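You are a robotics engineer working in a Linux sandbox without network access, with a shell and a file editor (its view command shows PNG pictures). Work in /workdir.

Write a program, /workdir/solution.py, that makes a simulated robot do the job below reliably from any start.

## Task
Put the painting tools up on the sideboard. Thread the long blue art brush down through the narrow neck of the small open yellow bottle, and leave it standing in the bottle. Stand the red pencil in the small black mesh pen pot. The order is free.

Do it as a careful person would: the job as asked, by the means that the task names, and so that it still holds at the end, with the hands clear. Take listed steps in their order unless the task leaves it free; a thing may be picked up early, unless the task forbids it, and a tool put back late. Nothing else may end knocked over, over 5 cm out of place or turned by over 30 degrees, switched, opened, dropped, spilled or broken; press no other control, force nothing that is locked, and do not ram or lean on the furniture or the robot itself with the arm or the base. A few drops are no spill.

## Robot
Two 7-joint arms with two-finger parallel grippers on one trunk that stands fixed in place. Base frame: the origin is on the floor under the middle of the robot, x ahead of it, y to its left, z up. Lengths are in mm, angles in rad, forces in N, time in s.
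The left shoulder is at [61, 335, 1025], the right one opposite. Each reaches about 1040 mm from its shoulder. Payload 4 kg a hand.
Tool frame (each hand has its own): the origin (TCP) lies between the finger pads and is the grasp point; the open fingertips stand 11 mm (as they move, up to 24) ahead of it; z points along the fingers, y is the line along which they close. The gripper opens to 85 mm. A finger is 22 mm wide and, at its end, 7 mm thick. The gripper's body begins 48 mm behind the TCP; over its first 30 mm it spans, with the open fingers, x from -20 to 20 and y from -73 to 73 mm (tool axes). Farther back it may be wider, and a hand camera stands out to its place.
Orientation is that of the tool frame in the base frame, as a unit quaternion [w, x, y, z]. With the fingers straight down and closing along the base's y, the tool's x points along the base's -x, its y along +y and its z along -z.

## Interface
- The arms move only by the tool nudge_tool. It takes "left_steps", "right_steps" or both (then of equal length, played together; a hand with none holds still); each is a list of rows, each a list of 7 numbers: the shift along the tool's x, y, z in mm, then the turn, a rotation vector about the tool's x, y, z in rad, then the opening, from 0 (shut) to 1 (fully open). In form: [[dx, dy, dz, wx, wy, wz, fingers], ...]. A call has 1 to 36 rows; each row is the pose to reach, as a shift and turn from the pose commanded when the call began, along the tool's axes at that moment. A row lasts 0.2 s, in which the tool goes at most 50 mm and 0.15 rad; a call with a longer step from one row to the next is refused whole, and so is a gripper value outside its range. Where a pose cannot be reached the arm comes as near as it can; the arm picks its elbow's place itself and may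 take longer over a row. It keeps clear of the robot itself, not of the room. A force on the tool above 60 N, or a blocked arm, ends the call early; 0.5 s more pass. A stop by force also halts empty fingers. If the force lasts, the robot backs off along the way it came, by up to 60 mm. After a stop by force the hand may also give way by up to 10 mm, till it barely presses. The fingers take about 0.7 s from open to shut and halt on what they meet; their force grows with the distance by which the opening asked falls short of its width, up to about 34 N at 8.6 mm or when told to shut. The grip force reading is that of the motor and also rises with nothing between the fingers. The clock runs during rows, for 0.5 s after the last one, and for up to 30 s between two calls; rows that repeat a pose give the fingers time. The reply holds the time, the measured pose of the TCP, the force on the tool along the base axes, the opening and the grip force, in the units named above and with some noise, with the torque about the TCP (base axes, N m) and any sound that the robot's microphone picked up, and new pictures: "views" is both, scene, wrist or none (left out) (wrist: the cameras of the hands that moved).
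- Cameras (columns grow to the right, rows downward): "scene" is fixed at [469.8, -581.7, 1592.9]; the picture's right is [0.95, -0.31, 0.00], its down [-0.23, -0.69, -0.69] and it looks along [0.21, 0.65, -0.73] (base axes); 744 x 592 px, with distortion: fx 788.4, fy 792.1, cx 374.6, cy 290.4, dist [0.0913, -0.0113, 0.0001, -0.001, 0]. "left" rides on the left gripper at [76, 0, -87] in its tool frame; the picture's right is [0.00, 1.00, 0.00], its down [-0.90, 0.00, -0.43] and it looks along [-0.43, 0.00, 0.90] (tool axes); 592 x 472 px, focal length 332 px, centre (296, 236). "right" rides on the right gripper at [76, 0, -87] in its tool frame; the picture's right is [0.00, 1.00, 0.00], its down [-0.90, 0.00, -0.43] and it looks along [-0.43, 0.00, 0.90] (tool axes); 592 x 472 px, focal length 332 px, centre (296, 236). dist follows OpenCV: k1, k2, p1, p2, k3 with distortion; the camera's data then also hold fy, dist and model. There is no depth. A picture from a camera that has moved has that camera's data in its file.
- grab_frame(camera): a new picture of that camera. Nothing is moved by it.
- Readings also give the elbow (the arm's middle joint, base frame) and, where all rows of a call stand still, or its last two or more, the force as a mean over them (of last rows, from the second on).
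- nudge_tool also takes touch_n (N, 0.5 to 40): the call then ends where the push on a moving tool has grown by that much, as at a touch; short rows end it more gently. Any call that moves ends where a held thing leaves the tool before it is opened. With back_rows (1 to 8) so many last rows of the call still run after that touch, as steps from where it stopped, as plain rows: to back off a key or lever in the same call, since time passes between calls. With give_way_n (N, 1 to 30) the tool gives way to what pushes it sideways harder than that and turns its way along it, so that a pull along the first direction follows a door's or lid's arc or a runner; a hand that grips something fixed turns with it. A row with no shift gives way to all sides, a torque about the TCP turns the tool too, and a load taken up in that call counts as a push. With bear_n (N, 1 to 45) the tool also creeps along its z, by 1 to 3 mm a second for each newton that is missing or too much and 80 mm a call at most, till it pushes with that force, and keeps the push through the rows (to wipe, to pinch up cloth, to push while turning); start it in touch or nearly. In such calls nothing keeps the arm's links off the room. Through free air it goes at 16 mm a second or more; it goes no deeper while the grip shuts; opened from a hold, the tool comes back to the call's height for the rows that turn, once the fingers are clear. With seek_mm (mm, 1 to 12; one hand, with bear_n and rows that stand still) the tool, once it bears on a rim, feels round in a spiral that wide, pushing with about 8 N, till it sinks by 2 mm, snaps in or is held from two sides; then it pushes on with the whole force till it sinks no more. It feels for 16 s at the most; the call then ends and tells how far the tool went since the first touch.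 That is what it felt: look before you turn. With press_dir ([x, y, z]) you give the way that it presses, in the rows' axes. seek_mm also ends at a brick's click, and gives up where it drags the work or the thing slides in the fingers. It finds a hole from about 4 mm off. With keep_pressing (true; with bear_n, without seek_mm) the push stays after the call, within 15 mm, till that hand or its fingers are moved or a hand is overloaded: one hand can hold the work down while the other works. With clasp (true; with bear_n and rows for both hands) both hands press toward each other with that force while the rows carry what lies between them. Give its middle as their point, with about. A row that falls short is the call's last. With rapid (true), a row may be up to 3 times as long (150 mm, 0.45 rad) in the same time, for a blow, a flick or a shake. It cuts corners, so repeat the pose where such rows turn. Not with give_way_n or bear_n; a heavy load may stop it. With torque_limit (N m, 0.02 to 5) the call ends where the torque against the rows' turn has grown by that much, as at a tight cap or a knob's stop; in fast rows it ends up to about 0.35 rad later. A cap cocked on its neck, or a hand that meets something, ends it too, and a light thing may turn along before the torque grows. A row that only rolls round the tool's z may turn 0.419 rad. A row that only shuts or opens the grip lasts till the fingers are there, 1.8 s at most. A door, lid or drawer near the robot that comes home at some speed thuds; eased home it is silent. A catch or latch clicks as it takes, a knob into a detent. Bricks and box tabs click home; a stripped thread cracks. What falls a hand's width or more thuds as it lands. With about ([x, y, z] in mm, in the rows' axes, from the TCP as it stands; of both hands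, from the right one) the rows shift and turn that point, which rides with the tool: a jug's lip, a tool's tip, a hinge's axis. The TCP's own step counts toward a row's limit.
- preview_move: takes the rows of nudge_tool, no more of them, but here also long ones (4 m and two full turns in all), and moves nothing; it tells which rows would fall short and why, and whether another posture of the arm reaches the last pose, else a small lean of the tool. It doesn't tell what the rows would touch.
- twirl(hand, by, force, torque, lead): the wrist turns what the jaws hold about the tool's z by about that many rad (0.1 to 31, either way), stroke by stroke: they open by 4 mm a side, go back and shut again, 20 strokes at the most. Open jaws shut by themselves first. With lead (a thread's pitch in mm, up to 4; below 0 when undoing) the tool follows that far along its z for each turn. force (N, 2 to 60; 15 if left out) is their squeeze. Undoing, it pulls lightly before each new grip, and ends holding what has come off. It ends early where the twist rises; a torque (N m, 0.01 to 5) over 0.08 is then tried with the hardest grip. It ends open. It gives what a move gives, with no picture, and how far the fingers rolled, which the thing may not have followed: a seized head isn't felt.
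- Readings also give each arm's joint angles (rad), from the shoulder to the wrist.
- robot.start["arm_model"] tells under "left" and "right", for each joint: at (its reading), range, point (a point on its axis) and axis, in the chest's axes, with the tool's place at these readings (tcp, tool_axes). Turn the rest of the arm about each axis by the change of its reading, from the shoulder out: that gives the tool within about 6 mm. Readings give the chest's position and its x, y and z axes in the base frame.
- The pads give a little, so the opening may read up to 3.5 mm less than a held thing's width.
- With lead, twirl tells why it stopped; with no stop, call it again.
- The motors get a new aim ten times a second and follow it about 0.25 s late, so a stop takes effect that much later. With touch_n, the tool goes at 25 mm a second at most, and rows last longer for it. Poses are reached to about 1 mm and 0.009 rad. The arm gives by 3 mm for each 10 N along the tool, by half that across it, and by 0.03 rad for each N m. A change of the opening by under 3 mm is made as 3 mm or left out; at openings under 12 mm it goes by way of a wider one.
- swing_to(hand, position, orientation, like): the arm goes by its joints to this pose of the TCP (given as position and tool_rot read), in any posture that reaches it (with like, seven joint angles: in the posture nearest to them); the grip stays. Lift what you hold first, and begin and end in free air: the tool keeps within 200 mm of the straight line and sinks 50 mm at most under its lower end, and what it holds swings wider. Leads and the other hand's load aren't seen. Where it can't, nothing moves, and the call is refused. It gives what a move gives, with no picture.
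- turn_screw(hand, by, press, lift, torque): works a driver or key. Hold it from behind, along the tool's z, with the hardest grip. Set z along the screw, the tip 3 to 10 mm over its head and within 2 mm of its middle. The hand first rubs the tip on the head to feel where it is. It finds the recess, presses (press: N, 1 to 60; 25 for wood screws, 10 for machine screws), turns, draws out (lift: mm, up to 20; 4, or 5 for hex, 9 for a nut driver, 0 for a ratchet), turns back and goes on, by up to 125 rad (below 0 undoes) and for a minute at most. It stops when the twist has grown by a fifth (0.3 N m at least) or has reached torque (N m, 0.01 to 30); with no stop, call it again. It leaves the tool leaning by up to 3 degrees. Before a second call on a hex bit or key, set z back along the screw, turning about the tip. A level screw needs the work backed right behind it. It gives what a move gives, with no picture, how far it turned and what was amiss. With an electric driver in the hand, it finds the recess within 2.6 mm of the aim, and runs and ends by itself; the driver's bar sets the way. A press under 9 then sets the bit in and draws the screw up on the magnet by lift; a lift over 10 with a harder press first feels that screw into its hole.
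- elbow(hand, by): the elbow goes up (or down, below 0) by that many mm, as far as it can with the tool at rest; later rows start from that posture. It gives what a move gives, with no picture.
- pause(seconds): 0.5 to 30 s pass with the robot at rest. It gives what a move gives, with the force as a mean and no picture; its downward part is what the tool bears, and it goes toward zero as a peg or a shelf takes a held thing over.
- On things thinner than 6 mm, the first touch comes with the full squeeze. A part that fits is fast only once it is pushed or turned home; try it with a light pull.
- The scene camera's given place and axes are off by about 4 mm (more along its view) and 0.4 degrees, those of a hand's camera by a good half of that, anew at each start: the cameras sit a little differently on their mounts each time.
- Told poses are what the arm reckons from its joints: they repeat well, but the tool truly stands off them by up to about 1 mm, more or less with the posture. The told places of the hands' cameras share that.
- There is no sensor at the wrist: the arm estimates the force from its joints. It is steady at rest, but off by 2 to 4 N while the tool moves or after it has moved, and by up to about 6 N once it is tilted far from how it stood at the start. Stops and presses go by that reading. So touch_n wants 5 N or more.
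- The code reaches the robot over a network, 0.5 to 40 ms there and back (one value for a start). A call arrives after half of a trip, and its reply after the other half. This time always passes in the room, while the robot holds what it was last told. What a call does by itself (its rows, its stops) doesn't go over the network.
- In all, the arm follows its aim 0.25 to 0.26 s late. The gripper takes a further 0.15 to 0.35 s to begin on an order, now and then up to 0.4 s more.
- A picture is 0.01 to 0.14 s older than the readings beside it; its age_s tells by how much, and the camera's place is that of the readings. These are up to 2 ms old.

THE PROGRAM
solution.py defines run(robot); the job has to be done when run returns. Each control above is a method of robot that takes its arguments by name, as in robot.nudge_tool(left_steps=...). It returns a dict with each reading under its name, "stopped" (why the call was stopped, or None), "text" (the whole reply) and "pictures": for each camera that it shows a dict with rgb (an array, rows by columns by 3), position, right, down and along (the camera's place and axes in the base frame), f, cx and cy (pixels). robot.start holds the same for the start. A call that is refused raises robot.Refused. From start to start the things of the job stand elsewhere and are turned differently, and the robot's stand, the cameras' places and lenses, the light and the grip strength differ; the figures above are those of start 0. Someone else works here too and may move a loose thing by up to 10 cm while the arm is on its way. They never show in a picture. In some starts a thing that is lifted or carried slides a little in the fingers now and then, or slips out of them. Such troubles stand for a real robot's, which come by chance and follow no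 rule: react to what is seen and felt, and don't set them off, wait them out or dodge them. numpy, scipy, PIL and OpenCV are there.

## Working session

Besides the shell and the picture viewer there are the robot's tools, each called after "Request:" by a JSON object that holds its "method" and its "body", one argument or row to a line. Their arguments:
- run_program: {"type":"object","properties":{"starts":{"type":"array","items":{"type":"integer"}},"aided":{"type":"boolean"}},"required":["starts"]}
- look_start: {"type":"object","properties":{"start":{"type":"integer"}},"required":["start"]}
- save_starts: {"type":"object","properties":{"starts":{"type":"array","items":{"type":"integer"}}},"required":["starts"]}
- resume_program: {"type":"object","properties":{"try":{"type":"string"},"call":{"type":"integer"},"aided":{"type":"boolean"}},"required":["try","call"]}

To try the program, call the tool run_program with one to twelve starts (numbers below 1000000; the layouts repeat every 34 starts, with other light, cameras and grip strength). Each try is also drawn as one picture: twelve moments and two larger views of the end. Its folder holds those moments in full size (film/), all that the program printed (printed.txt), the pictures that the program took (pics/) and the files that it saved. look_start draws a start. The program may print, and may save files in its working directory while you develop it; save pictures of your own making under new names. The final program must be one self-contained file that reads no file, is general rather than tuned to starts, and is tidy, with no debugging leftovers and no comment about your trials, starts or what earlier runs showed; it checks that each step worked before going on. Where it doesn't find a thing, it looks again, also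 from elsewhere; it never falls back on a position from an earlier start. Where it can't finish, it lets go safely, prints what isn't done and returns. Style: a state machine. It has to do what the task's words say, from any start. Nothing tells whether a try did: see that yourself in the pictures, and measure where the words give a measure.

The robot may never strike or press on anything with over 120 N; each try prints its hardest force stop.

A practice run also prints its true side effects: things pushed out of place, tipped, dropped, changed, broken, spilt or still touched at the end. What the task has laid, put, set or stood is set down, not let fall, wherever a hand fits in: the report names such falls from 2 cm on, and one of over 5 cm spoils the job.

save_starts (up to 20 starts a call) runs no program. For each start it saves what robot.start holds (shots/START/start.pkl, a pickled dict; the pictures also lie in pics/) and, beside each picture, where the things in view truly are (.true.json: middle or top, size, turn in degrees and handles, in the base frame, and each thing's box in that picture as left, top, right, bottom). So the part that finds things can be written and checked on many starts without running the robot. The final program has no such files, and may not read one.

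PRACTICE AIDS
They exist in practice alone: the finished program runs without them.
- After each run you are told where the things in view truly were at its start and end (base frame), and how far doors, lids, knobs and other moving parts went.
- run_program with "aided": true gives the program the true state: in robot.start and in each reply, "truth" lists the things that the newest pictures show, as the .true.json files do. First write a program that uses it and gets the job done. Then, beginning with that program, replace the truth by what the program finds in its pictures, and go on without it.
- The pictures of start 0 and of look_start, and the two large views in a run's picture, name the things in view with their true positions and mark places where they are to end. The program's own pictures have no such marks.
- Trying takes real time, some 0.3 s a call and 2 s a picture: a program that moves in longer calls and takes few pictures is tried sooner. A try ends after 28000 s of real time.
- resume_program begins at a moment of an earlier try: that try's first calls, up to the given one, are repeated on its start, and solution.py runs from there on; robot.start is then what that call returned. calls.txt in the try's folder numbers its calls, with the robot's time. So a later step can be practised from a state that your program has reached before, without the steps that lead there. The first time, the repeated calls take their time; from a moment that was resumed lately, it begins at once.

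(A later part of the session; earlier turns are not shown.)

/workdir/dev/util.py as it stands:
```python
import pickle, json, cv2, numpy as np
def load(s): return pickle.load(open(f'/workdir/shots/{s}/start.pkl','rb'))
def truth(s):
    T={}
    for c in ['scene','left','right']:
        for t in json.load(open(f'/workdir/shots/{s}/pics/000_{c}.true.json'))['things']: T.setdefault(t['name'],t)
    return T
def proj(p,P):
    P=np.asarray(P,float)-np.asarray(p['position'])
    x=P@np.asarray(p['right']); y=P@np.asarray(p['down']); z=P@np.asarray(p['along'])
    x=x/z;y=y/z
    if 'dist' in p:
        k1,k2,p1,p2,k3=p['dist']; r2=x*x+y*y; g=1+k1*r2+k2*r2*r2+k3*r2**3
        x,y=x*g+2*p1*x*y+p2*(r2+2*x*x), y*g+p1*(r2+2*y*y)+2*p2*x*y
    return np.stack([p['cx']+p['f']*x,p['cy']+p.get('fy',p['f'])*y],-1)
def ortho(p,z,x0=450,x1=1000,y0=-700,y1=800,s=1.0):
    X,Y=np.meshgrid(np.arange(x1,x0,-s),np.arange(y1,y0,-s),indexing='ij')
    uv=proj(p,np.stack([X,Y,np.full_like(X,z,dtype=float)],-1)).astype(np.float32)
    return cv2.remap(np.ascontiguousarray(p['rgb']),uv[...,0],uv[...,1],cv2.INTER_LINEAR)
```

View /workdir/dev/o.png

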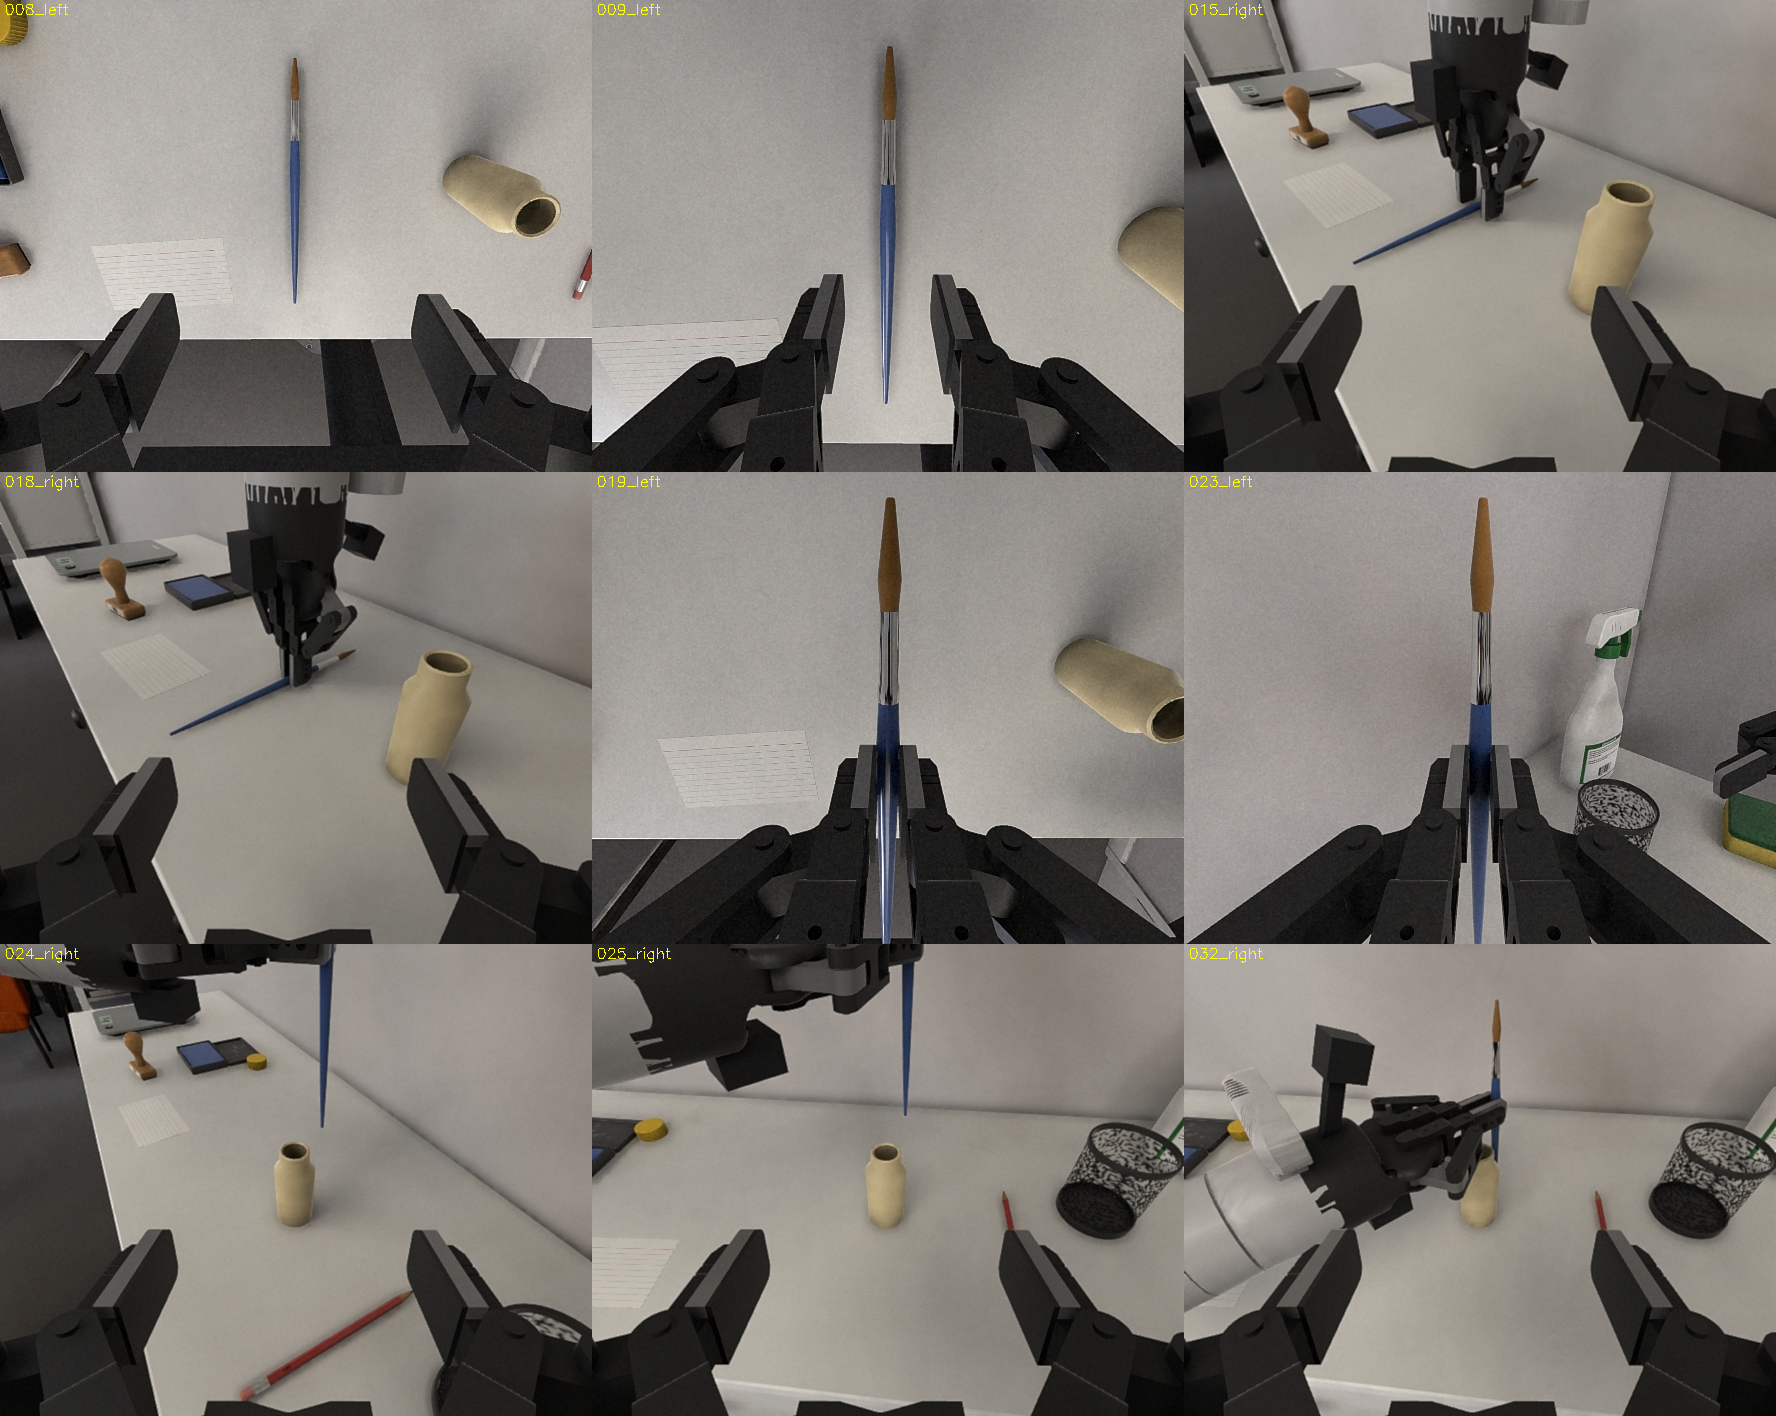

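```bash
cd /workdir; cat >> dev/util.py <<'EOF'
def pic(path):
    p=json.load(open(path+'.json')); p['rgb']=cv2.imread(path+'.png')[...,::-1].copy()
    for k in ('position','right','down','along'): p[k]=np.array(p[k])
    return p
def flat(p,o,u,v,nu,nv,s):
    U,V=np.meshgrid(np.arange(nu[0],nu[1],s),np.arange(nv[0],nv[1],s))
    uv=proj(p,np.array(o)+U[...,None]*np.array(u)+V[...,None]*np.array(v)).astype(np.float32)
    im=cv2.remap(p['rgb'],uv[...,0],uv[...,1],cv2.INTER_CUBIC)[...,::-1].copy()
    im=np.clip(im*1.4,0,255).astype(np.uint8)
    for x in range(int(np.ceil(nu[0]/10))*10,nu[1],10):
        c=int((x-nu[0])/s); cv2.line(im,(c,0),(c,8),(0,0,255),1)
        if x%20==0: cv2.putText(im,str(x),(c-10,20),0,0.35,(0,0,255))
    for x in range(int(np.ceil(nv[0]/10))*10,nv[1],10):
        c=int((x-nv[0])/s); cv2.line(im,(0,c),(8,c),(0,0,255),1)
        if x%20==0: cv2.putText(im,str(x),(10,c+4),0,0.35,(0,0,255))
    return im
def stack(rows):
    rows=[np.hstack([np.pad(i,((0,max(j.shape[0] for j in r)-i.shape[0]),(0,2),(0,0))) for i in r]) for r in rows]
    w=max(r.shape[1] for r in rows); return np.vstack([np.pad(r,((0,2),(0,w-r.shape[1]),(0,0))) for r in rows])
EOF
python3 -c "
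import sys; sys.path.insert(0,'dev')
from util import *
P='runs/003_start0/pics/'
X,Y,Z=np.eye(3)
a=flat(pic(P+'009_left'),[587.5,170,804.5],X,-Y,(-15,245),(-14,14),0.2)
b=flat(pic(P+'024_right'),[594,-120,804],X,-Y,(-15,245),(-14,14),0.2)
c=flat(pic(P+'008_left'),[720,20,894],X,-Y,(-30,30),(-30,30),0.2)
d=flat(pic(P+'025_right'),[720,20,894],X,-Y,(-30,30),(-30,30),0.2)
e=flat(pic(P+'025_right'),[750,-220,898],X,-Y,(-60,60),(-60,60),0.4)
f=flat(pic(P+'025_right'),[750,-220,802],X,-Y,(-60,60),(-60,60),0.4)
g=flat(pic(P+'015_right'),[720,20,800],[0.2,-0.98,0],-Z,(-40,40),(-120,20),0.3)
h=flat(pic(P+'015_right'),[722.8,169,824.6],X,-Z,(-120,120),(-190,30),0.45)
t=np.array([719.4,20.5,1060.9]); z=np.array([np.cos(.8),-np.sin(.8),0])
i=flat(pic(P+'025_right'),[720.7,20,1060.9],z,-Z,(-200,40),(-30,170),0.45)
cv2.imwrite('dev/o.png',stack([[a],[b],[c,d,e,f],[g,h,i]]))
"
```

```text
(no output)
```

View /workdir/dev/o.png

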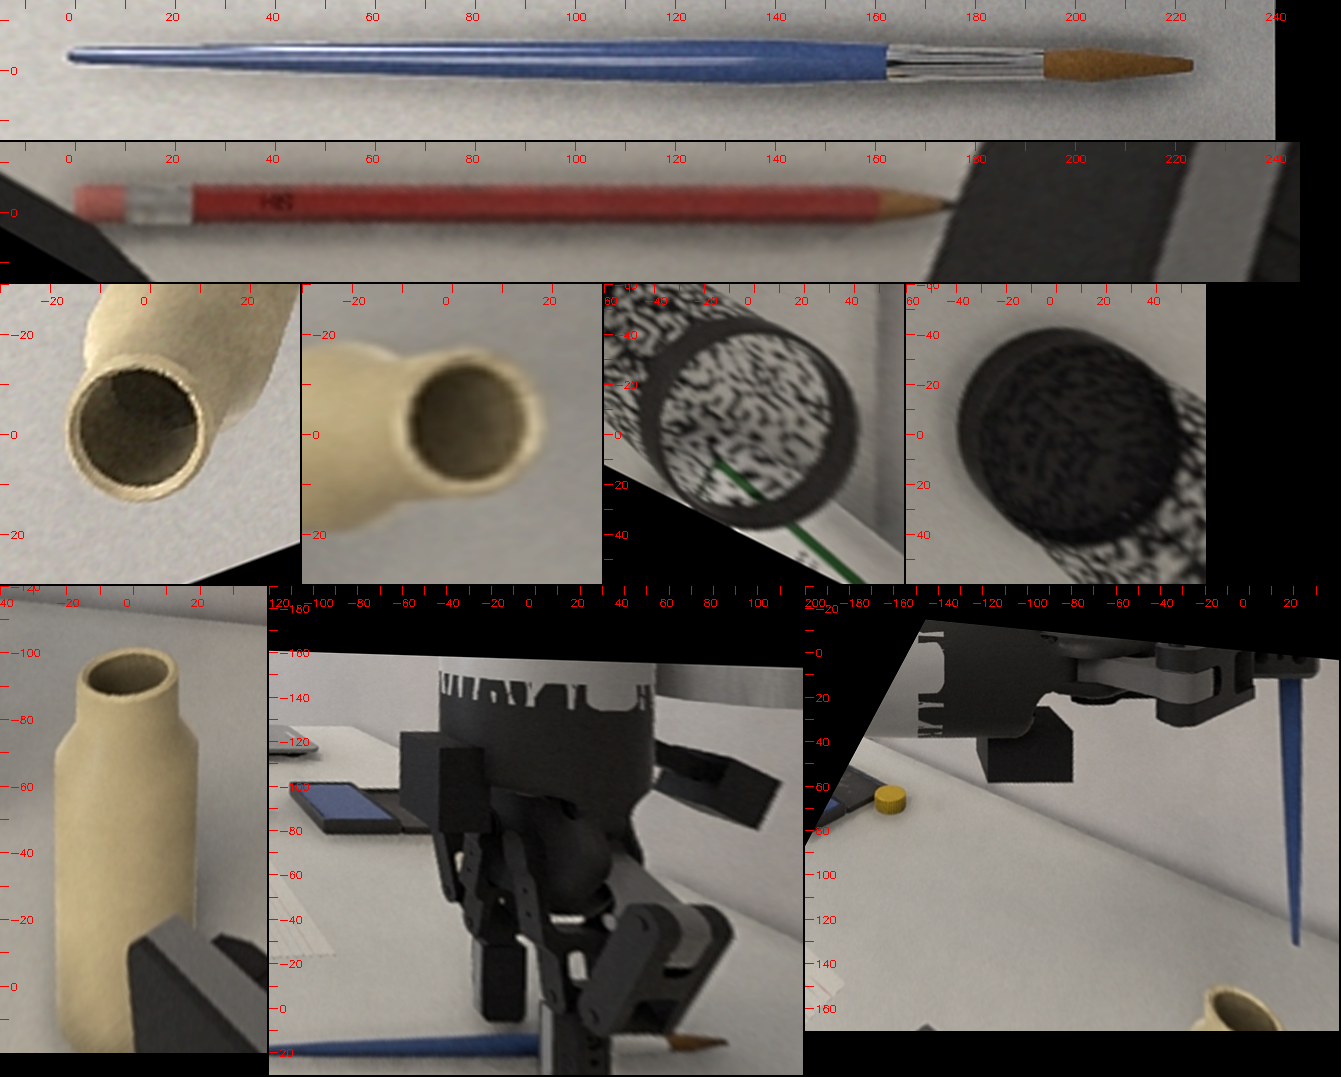

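```bash
cd /workdir; cat > dev/p0_head.py <<'EOF'
"""Stand the red pencil in the mesh pen pot and the blue art brush in the yellow bottle.

For each of the two, one hand pinches the lying rod from above, turns it upright and lowers
it to the vessel's floor, while the other hand's camera measures rod and rim from two sides.
Lengths are in mm, angles in rad, places in the base frame unless they are called tool axes.
"""
from dataclasses import dataclass
from itertools import product
from typing import Callable

import cv2
import numpy as np
from scipy.spatial.transform import Rotation

X, Y, Z = np.eye(3)
TOP = 800.0                                   # height of the sideboard; each grasp feels for it
AREA = ((450.0, 1050.0), (-700.0, 700.0))     # the part of the room that is searched, x and y


def unit(v):
    return v / np.linalg.norm(v)


def heading(yaw):
    return np.array([np.cos(yaw), np.sin(yaw), 0.0])


def ramp(value, low, high):
    return np.clip((value - low) / (high - low), 0.0, 1.0)


def angle_between(a, b):
    return float(np.arccos(np.clip(unit(a) @ unit(b), -1.0, 1.0)))


EOF
cat > dev/p1_see.py <<'EOF'
# ---------------------------------------------------------------- pictures

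class View:
    """A picture with its camera, balanced so that the white furniture reads 1 in each colour."""

    def __init__(self, picture):
        self.place = np.array(picture["position"], float)
        self.axes = np.array([picture["right"], picture["down"], picture["along"]], float)
        self.focal = (picture["f"], picture.get("fy", picture["f"]))
        self.centre = (picture["cx"], picture["cy"])
        self.dist = np.array(picture.get("dist", np.zeros(5)), float)
        rgb = np.asarray(picture["rgb"], np.float32)
        level = rgb.mean(axis=2)
        white = np.median(rgb[level >= np.percentile(level, 65)], axis=0)
        r, g, b = cv2.split(cv2.GaussianBlur(rgb / np.maximum(white, 1.0), (0, 0), 0.6))
        self.light = (r + g + b) / 3
        self.blue = b - r
        self.red = r - g - 1.2 * np.maximum(g - b, 0)
        self.yellow = (ramp((g - b) / (g + 0.15), 0.07, 0.17)
                       * ramp((r - g) / (r + 0.15), 0.27, 0.19)).astype(np.float32)

    def sample(self, channel, points):
        """The channel's values at a 2-D array of points; NaN where they are out of view."""
        x, y, depth = np.moveaxis((points - self.place) @ self.axes.T, -1, 0)
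        x, y = x / np.maximum(depth, 1.0), y / np.maximum(depth, 1.0)
        k1, k2, p1, p2, k3 = self.dist
        r2 = np.minimum(x * x + y * y, 3.0)
        gain = 1 + r2 * (k1 + r2 * (k2 + r2 * k3))
        u = self.centre[0] + self.focal[0] * (x * gain + 2 * p1 * x * y + p2 * (r2 + 2 * x * x))
        v = self.centre[1] + self.focal[1] * (y * gain + p1 * (r2 + 2 * y * y) + 2 * p2 * x * y)
        u, v = (np.where(depth > 1.0, np.clip(w - 0.5, -9, 9999), -9).astype(np.float32)
                for w in (u, v))
        return cv2.remap(getattr(self, channel), u, v, cv2.INTER_LINEAR,
                         borderMode=cv2.BORDER_CONSTANT, borderValue=float("nan"))


def lattice(origin, axis_a, span_a, axis_b, span_b, step=1.0):
    """A grid of points in a plane: rows go along axis_a, columns along axis_b."""
    a, b = (np.arange(low, high + step / 2, step) for low, high in (span_a, span_b))
    return origin + a[:, None, None] * axis_a + b[None, :, None] * axis_b


# ---------------------------------------------------------------- vessels

def ring(radius, height, degrees):
    """Probe points round a vessel: (away from the camera, sideways, above the sideboard)."""
    a = np.radians(degrees)
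    return np.stack([radius * np.cos(a), radius * np.sin(a), np.full(len(a), height)], axis=1)


def probe(view, channel, places, *rings):
    """The channel's values at the rings' points, one row for each supposed place."""
    points = np.vstack(rings)
    away = (places - view.place) * (1, 1, 0)
    away /= np.maximum(np.linalg.norm(away, axis=1, keepdims=True), 1e-6)
    frames = np.stack([away, np.cross(Z, away), np.broadcast_to(Z, away.shape)], axis=1)
    return view.sample(channel, places[:, None, :] + points @ frames)


ROUND = np.arange(0, 360, 15)


def bottle_likeness(view, places):
    """A yellow body of the right outline, with a dark opening on top."""
    body = [ring(19, z, [130, 180, 230]) for z in (12, 28, 44, 60)]
    beside = [ring(29, z, [90, 270]) for z in (10, 35, 60)]
    beside += [ring(30, 0, [150, 180, 210]), ring(25, 94, [-40, 0, 40])]
    outline = (np.nan_to_num(probe(view, "yellow", places, *body)).mean(axis=1)
               - np.nan_to_num(probe(view, "yellow", places, *beside)).mean(axis=1))
    opening = probe(view, "light", places, ring(6, 94, ROUND[::3])).mean(axis=1)
    wall = np.nan_to_num(probe(view, "light", places, *body)).mean(axis=1)
    return np.nan_to_num(outline * ramp(opening / (wall + 1e-3), 0.95, 0.7))


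def pot_likeness(view, places):
    """A black rim over a black floor, with half open mesh between and light all round."""
    beside = [ring(50, z, [90, 270]) for z in (5, 50, 95)]
    beside += [ring(50, 0, [140, 180, 220]), ring(50, 98, [-40, 0, 40])]
    around = np.nan_to_num(probe(view, "light", places, *beside))
    ground = np.maximum(np.percentile(around, 70, axis=1, keepdims=True), 0.4)

    def dark(*rings):
        return np.nan_to_num(ramp(probe(view, "light", places, *rings) / ground, 0.65, 0.4)).mean(1)

    floor = dark(ring(12, 4, ROUND[::6]), ring(31, 4, ROUND[::2]))
    mesh = dark(ring(26, 98, ROUND[:4]), ring(26, 98, ROUND[-3:]))
    return (floor * dark(ring(38.5, 96, ROUND)) * ramp(mesh, 1.0, 0.85)
            - ramp(around / ground, 0.65, 0.4).mean(axis=1))


@dataclass(frozen=True)
class Vessel:
    name: str
    radius: float
    height: float
    floor: float            # height of the floor inside
    bore: float             # radius of the opening
    likeness: Callable
    hint: Callable          # cheap test of where the likeness is worth working out
    rim: tuple              # (radius, weight): how bright the rim's surroundings are


BOTTLE = Vessel("yellow bottle", 21.0, 94.0, 4.0, 12.0, bottle_likeness,
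                lambda view, at: view.sample("yellow", at + 25 * Z) > 0.4,
                ((10.6, -1.0), (13.3, 1.0)))
POT = Vessel("pen pot", 41.0, 98.0, 7.0, 36.0, pot_likeness,
             lambda view, at: view.sample("light", at + 4 * Z) < 0.4,
             ((32.0, 0.5), (38.5, -1.0), (44.0, 0.5)))


def find_vessel(view, vessel, near=None, within=160.0):
    """The middle of the vessel's rim and how well the picture fits it (0 to 1), or None."""
    if near is None:
        grid = lattice(TOP * Z, X, AREA[0], Y, AREA[1], 3.0)
    else:
        grid = lattice(np.append(near[:2], TOP), X, (-within, within), Y, (-within, within), 2.0)
    places = grid[vessel.hint(view, grid)]
    if not len(places):
        return None
    scores = np.concatenate([vessel.likeness(view, part)
                             for part in np.array_split(places, len(places) // 8000 + 1)])
    if scores.max() < 0.55:
        return None
    fine = lattice(places[scores.argmax()], X, (-9, 9), Y, (-9, 9), 0.3).reshape(-1, 3)
    contrast = sum(weight * probe(view, "light", fine, ring(radius, vessel.height, ROUND)).mean(1)
                   for radius, weight in vessel.rim)
    if np.isnan(contrast).all():
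        return None
    return fine[np.nanargmax(contrast)] + vessel.height * Z, float(scores.max())


# ---------------------------------------------------------------- rods

@dataclass(frozen=True)
class Rod:
    name: str
    length: float
    paint: str              # the View channel that shows it
    pattern: tuple          # (mm from the butt, amount of paint colour there)
    bare: tuple             # unpainted length at the butt and at the tip
    foot: int               # the end that had best go down: 0 the butt, 1 the tip
    lean: float             # how it rests against the rim when its foot is in the middle


BRUSH = Rod("art brush", 225.0, "blue",
            ((-1, 0), (0, 0.25), (130, 1), (162, 0.9), (164, 0), (194, 0), (196, -0.9),
             (206, -1), (225, -0.2), (226, 0)), (0.0, 62.0), 0, 0.06)
PENCIL = Rod("pencil", 172.0, "red",
             ((-1, 0), (1, 0.7), (9, 0.7), (11, 0), (22, 0), (24, 1), (157, 1), (160, 0)),
             (0.0, 14.0), 1, 0.33)


def thin_paint(view, rod, grid):
    """The rod's colour on a grid of 1 mm, less all patches that are too broad for a rod."""
    paint = np.maximum(np.nan_to_num(view.sample(rod.paint, grid)), 0)
    paint = cv2.GaussianBlur(paint, (0, 0), 0.8)
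    return cv2.morphologyEx(paint, cv2.MORPH_TOPHAT, np.ones((19, 19), np.uint8))


def strokes(view, rod, grid):
    """Straight strokes of the rod's colour on the grid, each as (middle, direction)."""
    paint = thin_paint(view, rod, grid)
    count, labels = cv2.connectedComponents((paint > 0.07).astype(np.uint8))
    points, weights, labels = grid[labels > 0], paint[labels > 0] - 0.06, labels[labels > 0]

    def fit(chosen):
        middle = np.average(points[chosen], axis=0, weights=weights[chosen])
        spread, axes = np.linalg.eigh(np.cov(points[chosen].T, aweights=weights[chosen]))
        return middle, axes[:, 2], np.sqrt(np.abs(spread))

    found = []
    for label in np.flatnonzero(np.bincount(labels, minlength=count) >= 60):
        middle, along, spread = fit(labels == label)
        if spread[2] < max(6.0, 2.5 * spread[1]):
            continue
        for _ in range(3):
            offset = points - middle
            chosen = ((np.linalg.norm(np.cross(offset, along), axis=1) < 7.0)
                      & (np.abs(offset @ along) < 0.6 * rod.length))
            if chosen.sum() < 30:
                break
            middle, along, _ = fit(chosen)
        found.append((middle, along))
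    return found


@dataclass
class Lying:
    """A rod on the sideboard."""
    ends: np.ndarray        # butt and tip
    fit: float              # near 1 where all of it shows

    def moved_from(self, other):
        return float(np.linalg.norm(self.ends - other.ends, axis=1).max())


def find_lying(view, rod):
    """The stroke on the sideboard that has the rod's pattern of colours, or None."""
    reach = 1.3 * rod.length
    pattern = np.interp(np.arange(-25, rod.length + 25), *zip(*rod.pattern)).astype(np.float32)
    best = None
    for middle, line in strokes(view, rod, lattice((TOP + 4) * Z, X, AREA[0], Y, AREA[1])):
        for along in (line, -line):
            band = lattice(middle, along, (-reach, reach), np.cross(Z, along), (-11, 11))
            paint = np.nan_to_num(view.sample(rod.paint, band))
            sides = np.stack([paint[:, :3].mean(axis=1), paint[:, -3:].mean(axis=1)])
            ground = np.take_along_axis(sides, np.abs(sides).argmin(axis=0)[None], 0)[0]
            profile = (paint[:, 5:-5].mean(axis=1) - ground).astype(np.float32)
            match = cv2.matchTemplate(profile[None], pattern[None], cv2.TM_CCOEFF_NORMED)[0]
            butt = middle + (match.argmax() + 25 - reach) * along
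            if match.max() > (best.fit if best else 0.6):
                best = Lying(np.array([butt, butt + rod.length * along]), float(match.max()))
    return best


def sight_stroke(view, rod, anchor, toward, gate):
    """The stroke that runs from about the anchor toward a direction, as seen in one view:
    the normal of its plane through the camera and the ray to where its paint ends, or None."""
    sight = unit(anchor - view.place)
    side = unit(np.cross(sight, toward))
    ahead = unit(toward - (toward @ side) * side)
    best, longest = None, 20
    for middle, along in strokes(view, rod, lattice(anchor, ahead, (10, 200), side, (-130, 130))):
        along = along * np.sign(along @ ahead)
        root = middle + ((anchor - middle) @ along) * along
        if np.linalg.norm(root - anchor) > gate or along @ ahead < 0.5:
            continue
        band = lattice(root, along, (0, rod.length), np.cross(np.cross(ahead, side), along), (-20, 20))
        profile = thin_paint(view, rod, band)[:, 17:24].max(axis=1)
        painted = np.flatnonzero(profile > max(0.07, 0.33 * np.percentile(profile, 90)))
        if len(painted) > longest:
            runs = np.split(painted, np.flatnonzero(np.diff(painted) > 20) + 1)
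            end = root + max(runs, key=len)[-1] * along
            best = unit(np.cross(root - view.place, along)), unit(end - view.place)
            longest = len(painted)
    return best


def nearest_point(lines):
    """The point nearest to some lines (point, direction), and its greatest distance from them."""
    across = [np.eye(3) - np.outer(way, way) for _, way in lines]
    point = np.linalg.solve(sum(across), sum(m @ at for m, (at, _) in zip(across, lines)))
    return point, max(np.linalg.norm(m @ (point - at)) for m, (at, _) in zip(across, lines))


def find_raised(views, rod, anchor, toward, gate):
    """From two views, where a raised rod's paint ends and its direction to there, or None."""
    sights = [sight_stroke(view, rod, anchor, toward, gate) for view in views]
    if any(sight is None for sight in sights):
        return None
    along = np.cross(sights[0][0], sights[1][0])
    if np.linalg.norm(along) < 0.2:
        return None
    end, miss = nearest_point([(view.place, ray) for view, (_, ray) in zip(views, sights)])
    return (end, unit(along) * np.sign(along @ toward)) if miss < 5.0 else None


EOF
cat > dev/t_see.py <<'EOF'
import sys,time; sys.path.insert(0,'/workdir/dev')
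from util import *
exec(open('/workdir/dev/p0_head.py').read()+open('/workdir/dev/p1_see.py').read())
if __name__=='__main__':
  for s in map(int,sys.argv[2:]):
    d=load(s); T=truth(s)
    for c in sys.argv[1].split(','):
        t=time.time(); v=View(d['pictures'][c]); out=f'{s:3d} {c[:2]} '
        for ves,n in ((BOTTLE,'gum bottle'),(POT,'pen pot')):
            r=find_vessel(v,ves)
            out+= '|      none      ' if r is None else '|%5.0f %5.0f %.2f'%(*(r[0][:2]-T[n]['centre'][:2]),r[1])
        for rod,n in ((BRUSH,'art brush'),(PENCIL,'pencil')):
            r=find_lying(v,rod)
            out+= '|         none          ' if r is None else '|%5.0f %5.0f %6.1f %.2f'%(*(r.ends.mean(0)[:2]-T[n]['centre'][:2]),np.degrees(np.arctan2(*(r.ends[1]-r.ends[0])[1::-1])),r.fit)
        print(out,'%.1fs'%(time.time()-t))
EOF
python3 dev/t_see.py scene $(seq 0 39)
```

```text
  0 sc |   -1    -1 0.96|   -1    -2 0.97|    2    -0    1.4 0.98|   -0    -1    0.0 0.99 0.7s
  1 sc |    8     0 0.95|    9    -1 0.94|   11     2   -0.8 0.98|    8    -1   -0.2 0.98 0.4s
  2 sc |    5    -9 0.97|    5    -5 0.94|    7   -10   -1.5 0.98|    5   -10   -0.2 0.98 0.4s
  3 sc |   -8    -6 0.95|   -6    -4 0.99|   -8    -9    1.1 0.98|   -7    -5    0.1 0.99 0.4s
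  4 sc |   -5   -11 0.97|   -6    -9 0.95|   -2   -10   -1.5 0.99|   -6   -13   -0.3 0.98 0.4s
  5 sc |  -10    -1 0.94|   -9     1 0.99|  -10    -1    0.7 0.98|   -9     2   -0.2 0.98 0.5s
  6 sc |   -7    -7 0.97|   -6    -6 0.90|   -4    -6   -0.8 0.98|   -7    -8   -0.1 0.98 0.4s
  7 sc |    2    -3 0.98|   -0    -1 0.96|    6    -2   -1.3 0.98|    2    -3   -0.7 0.98 0.4s
  8 sc |    2    -5 0.98|    3    -5 0.96|    6    -3   -1.0 0.98|    3    -7   -0.3 0.99 0.4s
  9 sc |    0    -4 0.90|    2    -3 0.69|    2    -5    1.8 0.98|    2    -3    0.3 0.99 0.4s
 10 sc |   -4     4 0.96|   -4     6 0.98|   -2     5   -0.3 0.99|   -4     4    0.3 0.99 0.4s
 11 sc |   -1    -2 0.98|    2     0 0.88|   -0    -1   -0.5 0.99|   -1    -3    0.5 0.98 0.3s
 12 sc |   -0    -0 0.97|   -1     1 0.92|    3     1   -1.1 0.99|    0    -1   -0.7 0.98 0.3s
 13 sc |    4    -6 0.99|    6    -7 0.89|    7    -4   -0.3 0.98|    5    -7    0.1 0.98 0.3s
 14 sc |    0    -4 0.96|    2    -4 0.92|    2    -3    1.2 0.98|    1    -3    0.1 0.99 0.4s
 15 sc |   -5     5 0.95|   -7    13 0.99|   -3     3   -1.2 0.99|   -6     6   -0.2 0.98 0.4s
 16 sc |   -2     1 0.97|   -2     6 0.89|   -1    -0   -0.9 0.99|   -2     0    0.1 0.99 0.4s
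 17 sc |   -3     2 0.93|   -2     0 0.84|   -3     3    1.1 0.98|   -3     2    0.0 0.99 0.4s
 18 sc |   -6    -3 0.93|   -5    -3 0.81|   -4    -1   -0.4 0.99|   -6    -4    0.2 0.98 0.4s
 19 sc |   -3     4 0.92|   -3     7 0.98|   -1     4   -0.9 0.98|   -3     4   -0.1 0.99 0.4s
 20 sc |    6     8 0.98|    5     5 0.80|    8     9    1.5 0.98|    6     8   -0.3 0.84 0.4s
 21 sc |   -0    -3 0.97|    1    -3 0.91|    1    -3    1.4 0.98|    2    -2    0.3 0.99 0.4s
 22 sc |   -6    -0 0.86|   -5     4 0.91|   -5    -1   -0.3 0.99|   -6    -0    0.4 0.99 0.4s
 23 sc |   -5    -1 0.98|   -5    -3 0.94|   -4    -1    0.9 0.98|   -7    -1   -0.3 0.94 0.4s
 24 sc |    3     2 0.94|    2    -2 0.81|    6     4    1.1 0.98|    2     0   -0.2 0.98 0.5s
 25 sc |   -5    -4 0.91|   -5    -1 0.96|   -3    -4   -0.8 0.99|   -5    -4   -0.2 0.99 0.5s
 26 sc |    6    -7 0.93|    6    -8 0.95|    8    -7    0.8 0.99|    6    -6   -0.3 0.99 0.6s
 27 sc |   -1    -9 0.97|   -1    -8 0.94|    1    -8   -0.8 0.99|   -2   -11    0.3 0.98 0.5s
 28 sc |    2    -5 1.00|    4     1 0.95|    3    -4   -0.9 0.99|    3    -4    0.1 0.99 0.5s
 29 sc |   -1     1 0.98|    2    -0 0.85|   -1     1    1.4 0.99|    1     2    0.2 0.99 0.4s
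 30 sc |    1     1 0.96|    2    -2 0.93|    2     2    1.3 0.99|    2     0    0.2 0.99 0.5s
 31 sc |    1    -4 0.96|    2    -2 0.89|    3    -4    1.5 0.98|    2    -2    0.0 0.97 0.5s
 32 sc |    5     5 0.98|    5     8 0.97|    7     4   -1.1 0.99|    6     5   -0.3 0.98 0.5s
 33 sc |   -2     1 1.00|   -2     6 0.94|   -1     1   -1.0 0.99|   -2     1   -0.0 0.98 0.4s
 34 sc |   -1    -3 1.00|   -1     0 0.92|    2    -2   -1.0 0.99|   -1    -4    0.1 0.98 0.4s
 35 sc |   -2     1 0.94|   -1     0 0.90|    0     1    1.0 0.99|   -1     1   -0.1 0.98 0.4s
 36 sc |   -9    -4 0.99|   -7    -5 0.89|   -9    -3    0.8 0.99|  -10    -4   -0.3 0.99 0.4s
 37 sc |    2    -0 0.97|    2     4 0.95|    4     1   -0.9 0.99|    3     0   -0.1 0.98 0.5s
 38 sc |   -4     2 0.99|   -2     0 0.68|   -4     2    2.2 0.98|   -3     2    0.3 0.79 0.4s
 39 sc |   -4    -2 0.93|   -4     1 0.91|   -2    -2   -1.0 0.99|   -4    -3    0.1 0.98 0.4s
```

```bash
cd /workdir; python3 dev/t_see.py left,right $(seq 0 19) | cut -c1-90; python3 - <<'EOF'
import sys; sys.path.insert(0,'/workdir/dev')
from t_see import *
np.set_printoptions(precision=2,suppress=True)
P='/workdir/runs/003_start0/pics/'
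for n in ['008_left','009_left','015_right','019_left','023_left','023_scene','024_right','025_right','028_right','037_right']:
    v=View(pic(P+n)); print(n,find_vessel(v,BOTTLE),find_vessel(v,POT),[(r.ends.ravel()[[0,1,3,4]],round(r.fit,2)) if r else None for r in (find_lying(v,BRUSH),find_lying(v,PENCIL))])
vs=[View(pic(P+n)) for n in ('024_right','025_right')]
print(find_raised(vs,BRUSH,np.array([733.5,6,1061.]),-Z,25))
print(nearest_point([(v.place,unit(find_vessel(v,BOTTLE)[0]-v.place)) for v in vs]))
EOF
```

```text
  0 le |    5    -0 0.95|      none      |   11     2   -0.2 0.97|  -57     0   -0.7 0.60 
  0 ri |      none      |   -5    -2 0.95|    6    -0    1.2 0.90|    3    -2   -0.1 0.97 
  1 le |   -4     3 0.92|      none      |    1     1   -0.3 0.97|  -20     4  179.8 0.81 
  1 ri |   -1     4 0.94|   -5     2 0.97|  -64     5 -178.7 0.70|    0     3    0.1 0.97 
  2 le |    4    -0 0.99|      none      |    8     0    0.1 0.97|  -41    -1   -0.3 0.62 
  2 ri |    2     5 0.95|   -2     4 0.93|  -64     4    1.9 0.70|    4     4    0.3 0.96 
  3 le |    2    -0 0.97|      none      |    4    -0    0.2 0.96|         none           
  3 ri |    9     0 0.97|    3    -2 0.86|  -54     1    1.6 0.72|    9    -1   -0.1 0.96 
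  4 le |    1     2 0.99|      none      |    3     4    0.4 0.97|         none           
  4 ri | -112  -407 0.71|   -4    -1 0.92|    4    -5    1.0 0.90|    3    -2   -0.1 0.97 
  5 le |   -5     5 0.97|      none      |   -1     4    0.2 0.98|         none           
  5 ri |   -7    -5 0.94|  -10    -4 0.81|   64   260 -156.0 0.69|   -4    -5    0.0 0.96 
  6 le |      none      |      none      |    6     1   -0.3 0.97|    2    -0   -0.2 0.98 
  6 ri |  -93  -395 0.72|   -5    -0 0.92|    1    -1    1.5 0.98|    1    -0    0.2 0.97 
  7 le |   -3     2 0.99|      none      |    0     1    0.2 0.97|         none           
  7 ri |  -97  -372 0.60|   -6     0 1.00|    3     0    1.3 0.97|    2     0    0.1 0.97 
  8 le |    1    -6 1.00|      none      |    6    -5   -0.2 0.97|         none           
  8 ri | -127  -405 0.61|   -8    -0 0.94|    2     1    1.2 0.90|   -1     0   -0.2 0.97 
  9 le |   -4     1 0.74|      none      |    1    -1   -0.5 0.96|   -3     2   -0.2 0.90 
  9 ri | -117  -412 0.60|   -4    -1 0.92|    4    -4    0.9 0.89|    2    -2   -0.1 0.97 
 10 le |   -3    -1 0.98|      none      |    2    -3    0.3 0.97|         none           
 10 ri |    5    -2 0.96|    1    -3 0.94|  -50    -2    1.2 0.72|    6    -3   -0.1 0.95 
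 11 le |   -4     5 0.59|      none      |    0     3    0.0 0.97|   -1     6   -0.0 0.98 
 11 ri |    2    -0 0.96|   -2    -1 0.94|  -36    -2    1.5 0.82|    3    -1    0.1 0.96 
 12 le |   -3     1 0.97|   -7     6 0.62|   -0     1    0.3 0.97|         none           
 12 ri | -111  -445 0.64|   -7     1 1.00|    1     2    1.3 0.98|   -0     1   -0.2 0.96 
 13 le |    3    -1 1.00|      none      |    8     1    0.0 0.97|         none           
 13 ri | -119  -390 0.60|   -2    -1 0.92|    5     3    1.1 0.97|    2     0   -0.1 0.97 
 14 le |    2    -0 0.98|      none      |    7    -0    0.1 0.98|  -19    -0 -180.0 0.61 
 14 ri | -125  -388 0.65|   -7    -1 0.98|    3    -0    0.8 0.96|   -0     0   -0.3 0.97 
 15 le |    2     3 0.98|      none      |    7     3    0.1 0.97|  -15     3  179.9 0.80 
 15 ri |    0     2 1.00|   -5     2 0.94|  -62     2 -178.8 0.65|    1     2    0.0 0.96 
 16 le |    4     2 0.97|      none      |    7     2    0.4 0.97|         none           
 16 ri | -120  -401 0.67|   -3     2 0.95|    7     2    1.5 0.89|    5     1    0.2 0.96 
 17 le |    1     0 0.99|      none      |    4     0    0.0 0.97|  -22    -0 -179.9 0.68 
 17 ri |    4     6 0.97|    0     3 0.87|  -57     7    1.6 0.72|    5     4    0.2 0.96 
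 18 le |  -12     4 0.89|      none      |   -8     1    0.1 0.97|         none           
 18 ri | -108  -373 0.66|   -3    -1 0.96|    5    -1    1.5 0.98|    3    -1    0.0 0.97 
 19 le |    1     0 0.96|      none      |    6     0    0.0 0.97|         none           
 19 ri |    6     2 0.94|    1     0 0.88|  -53     1 -178.8 0.68|    7     1   -0.1 0.95 
008_left (array([716.7,  21.2, 894. ]), 0.8950101733207703) None [(array([585.86, 173.15, 810.86, 171.86]), 0.99), None]
009_left None None [(array([585.91, 172.57, 810.91, 171.28]), 0.99), None]
015_right (array([719.4,  21.2, 894. ]), 0.900890052318573) None [(array([571.35, 169.52, 796.24, 176.52]), 0.83), None]
019_left (array([720.3,  32. , 894. ]), 0.8328395485877991) None [(array([556.19, 173.35, 331.19, 174.61]), 0.82), None]
023_left (array([ 650.1, -390.1,  894. ]), 0.6741064190864563) (array([ 744.3, -210.4,  898. ]), 0.559524416923523) [(array([ 911.36, -184.24,  762.72,  -15.33]), 0.87), None]
023_scene (array([718.8,  19.1, 894. ]), 0.9878143668174744) (array([ 748.8, -222.1,  898. ]), 0.9861379265785217) [(array([857.42, 281.14, 771.46,  73.21]), 0.75), None]
024_right (array([720.9,  22.7, 894. ]), 0.9986973404884338) None [(array([1021.18,  422.84,  897.49,  234.89]), 0.78), (array([ 594.23, -118.45,  766.23, -118.8 ]), 0.99)]
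025_right (array([722.1,  21.8, 894. ]), 0.9977984428405762) (array([ 745.8, -211. ,  898. ]), 0.8920645713806152) [(array([1212.91,   28.39,  988.24,   16.25]), 0.76), None]
028_right (array([722.7,  21.5, 894. ]), 0.9995953440666199) (array([ 745.8, -210.4,  898. ]), 0.8881090879440308) [(array([ 937.74,   13.6 , 1162.43,   25.47]), 0.83), None]
037_right (array([721.8,  21.5, 894. ]), 0.9987303614616394) (array([ 746.1, -210.1,  898. ]), 0.8953737616539001) [(array([1008.36,   21.57,  785.65,   53.6 ]), 0.71), None]
(array([739.36,   5.12, 927.27]), array([ 0.03, -0.01, -1.  ]))
(array([720.31,  21.54, 895.28]), np.float64(0.17213849313473895))
```

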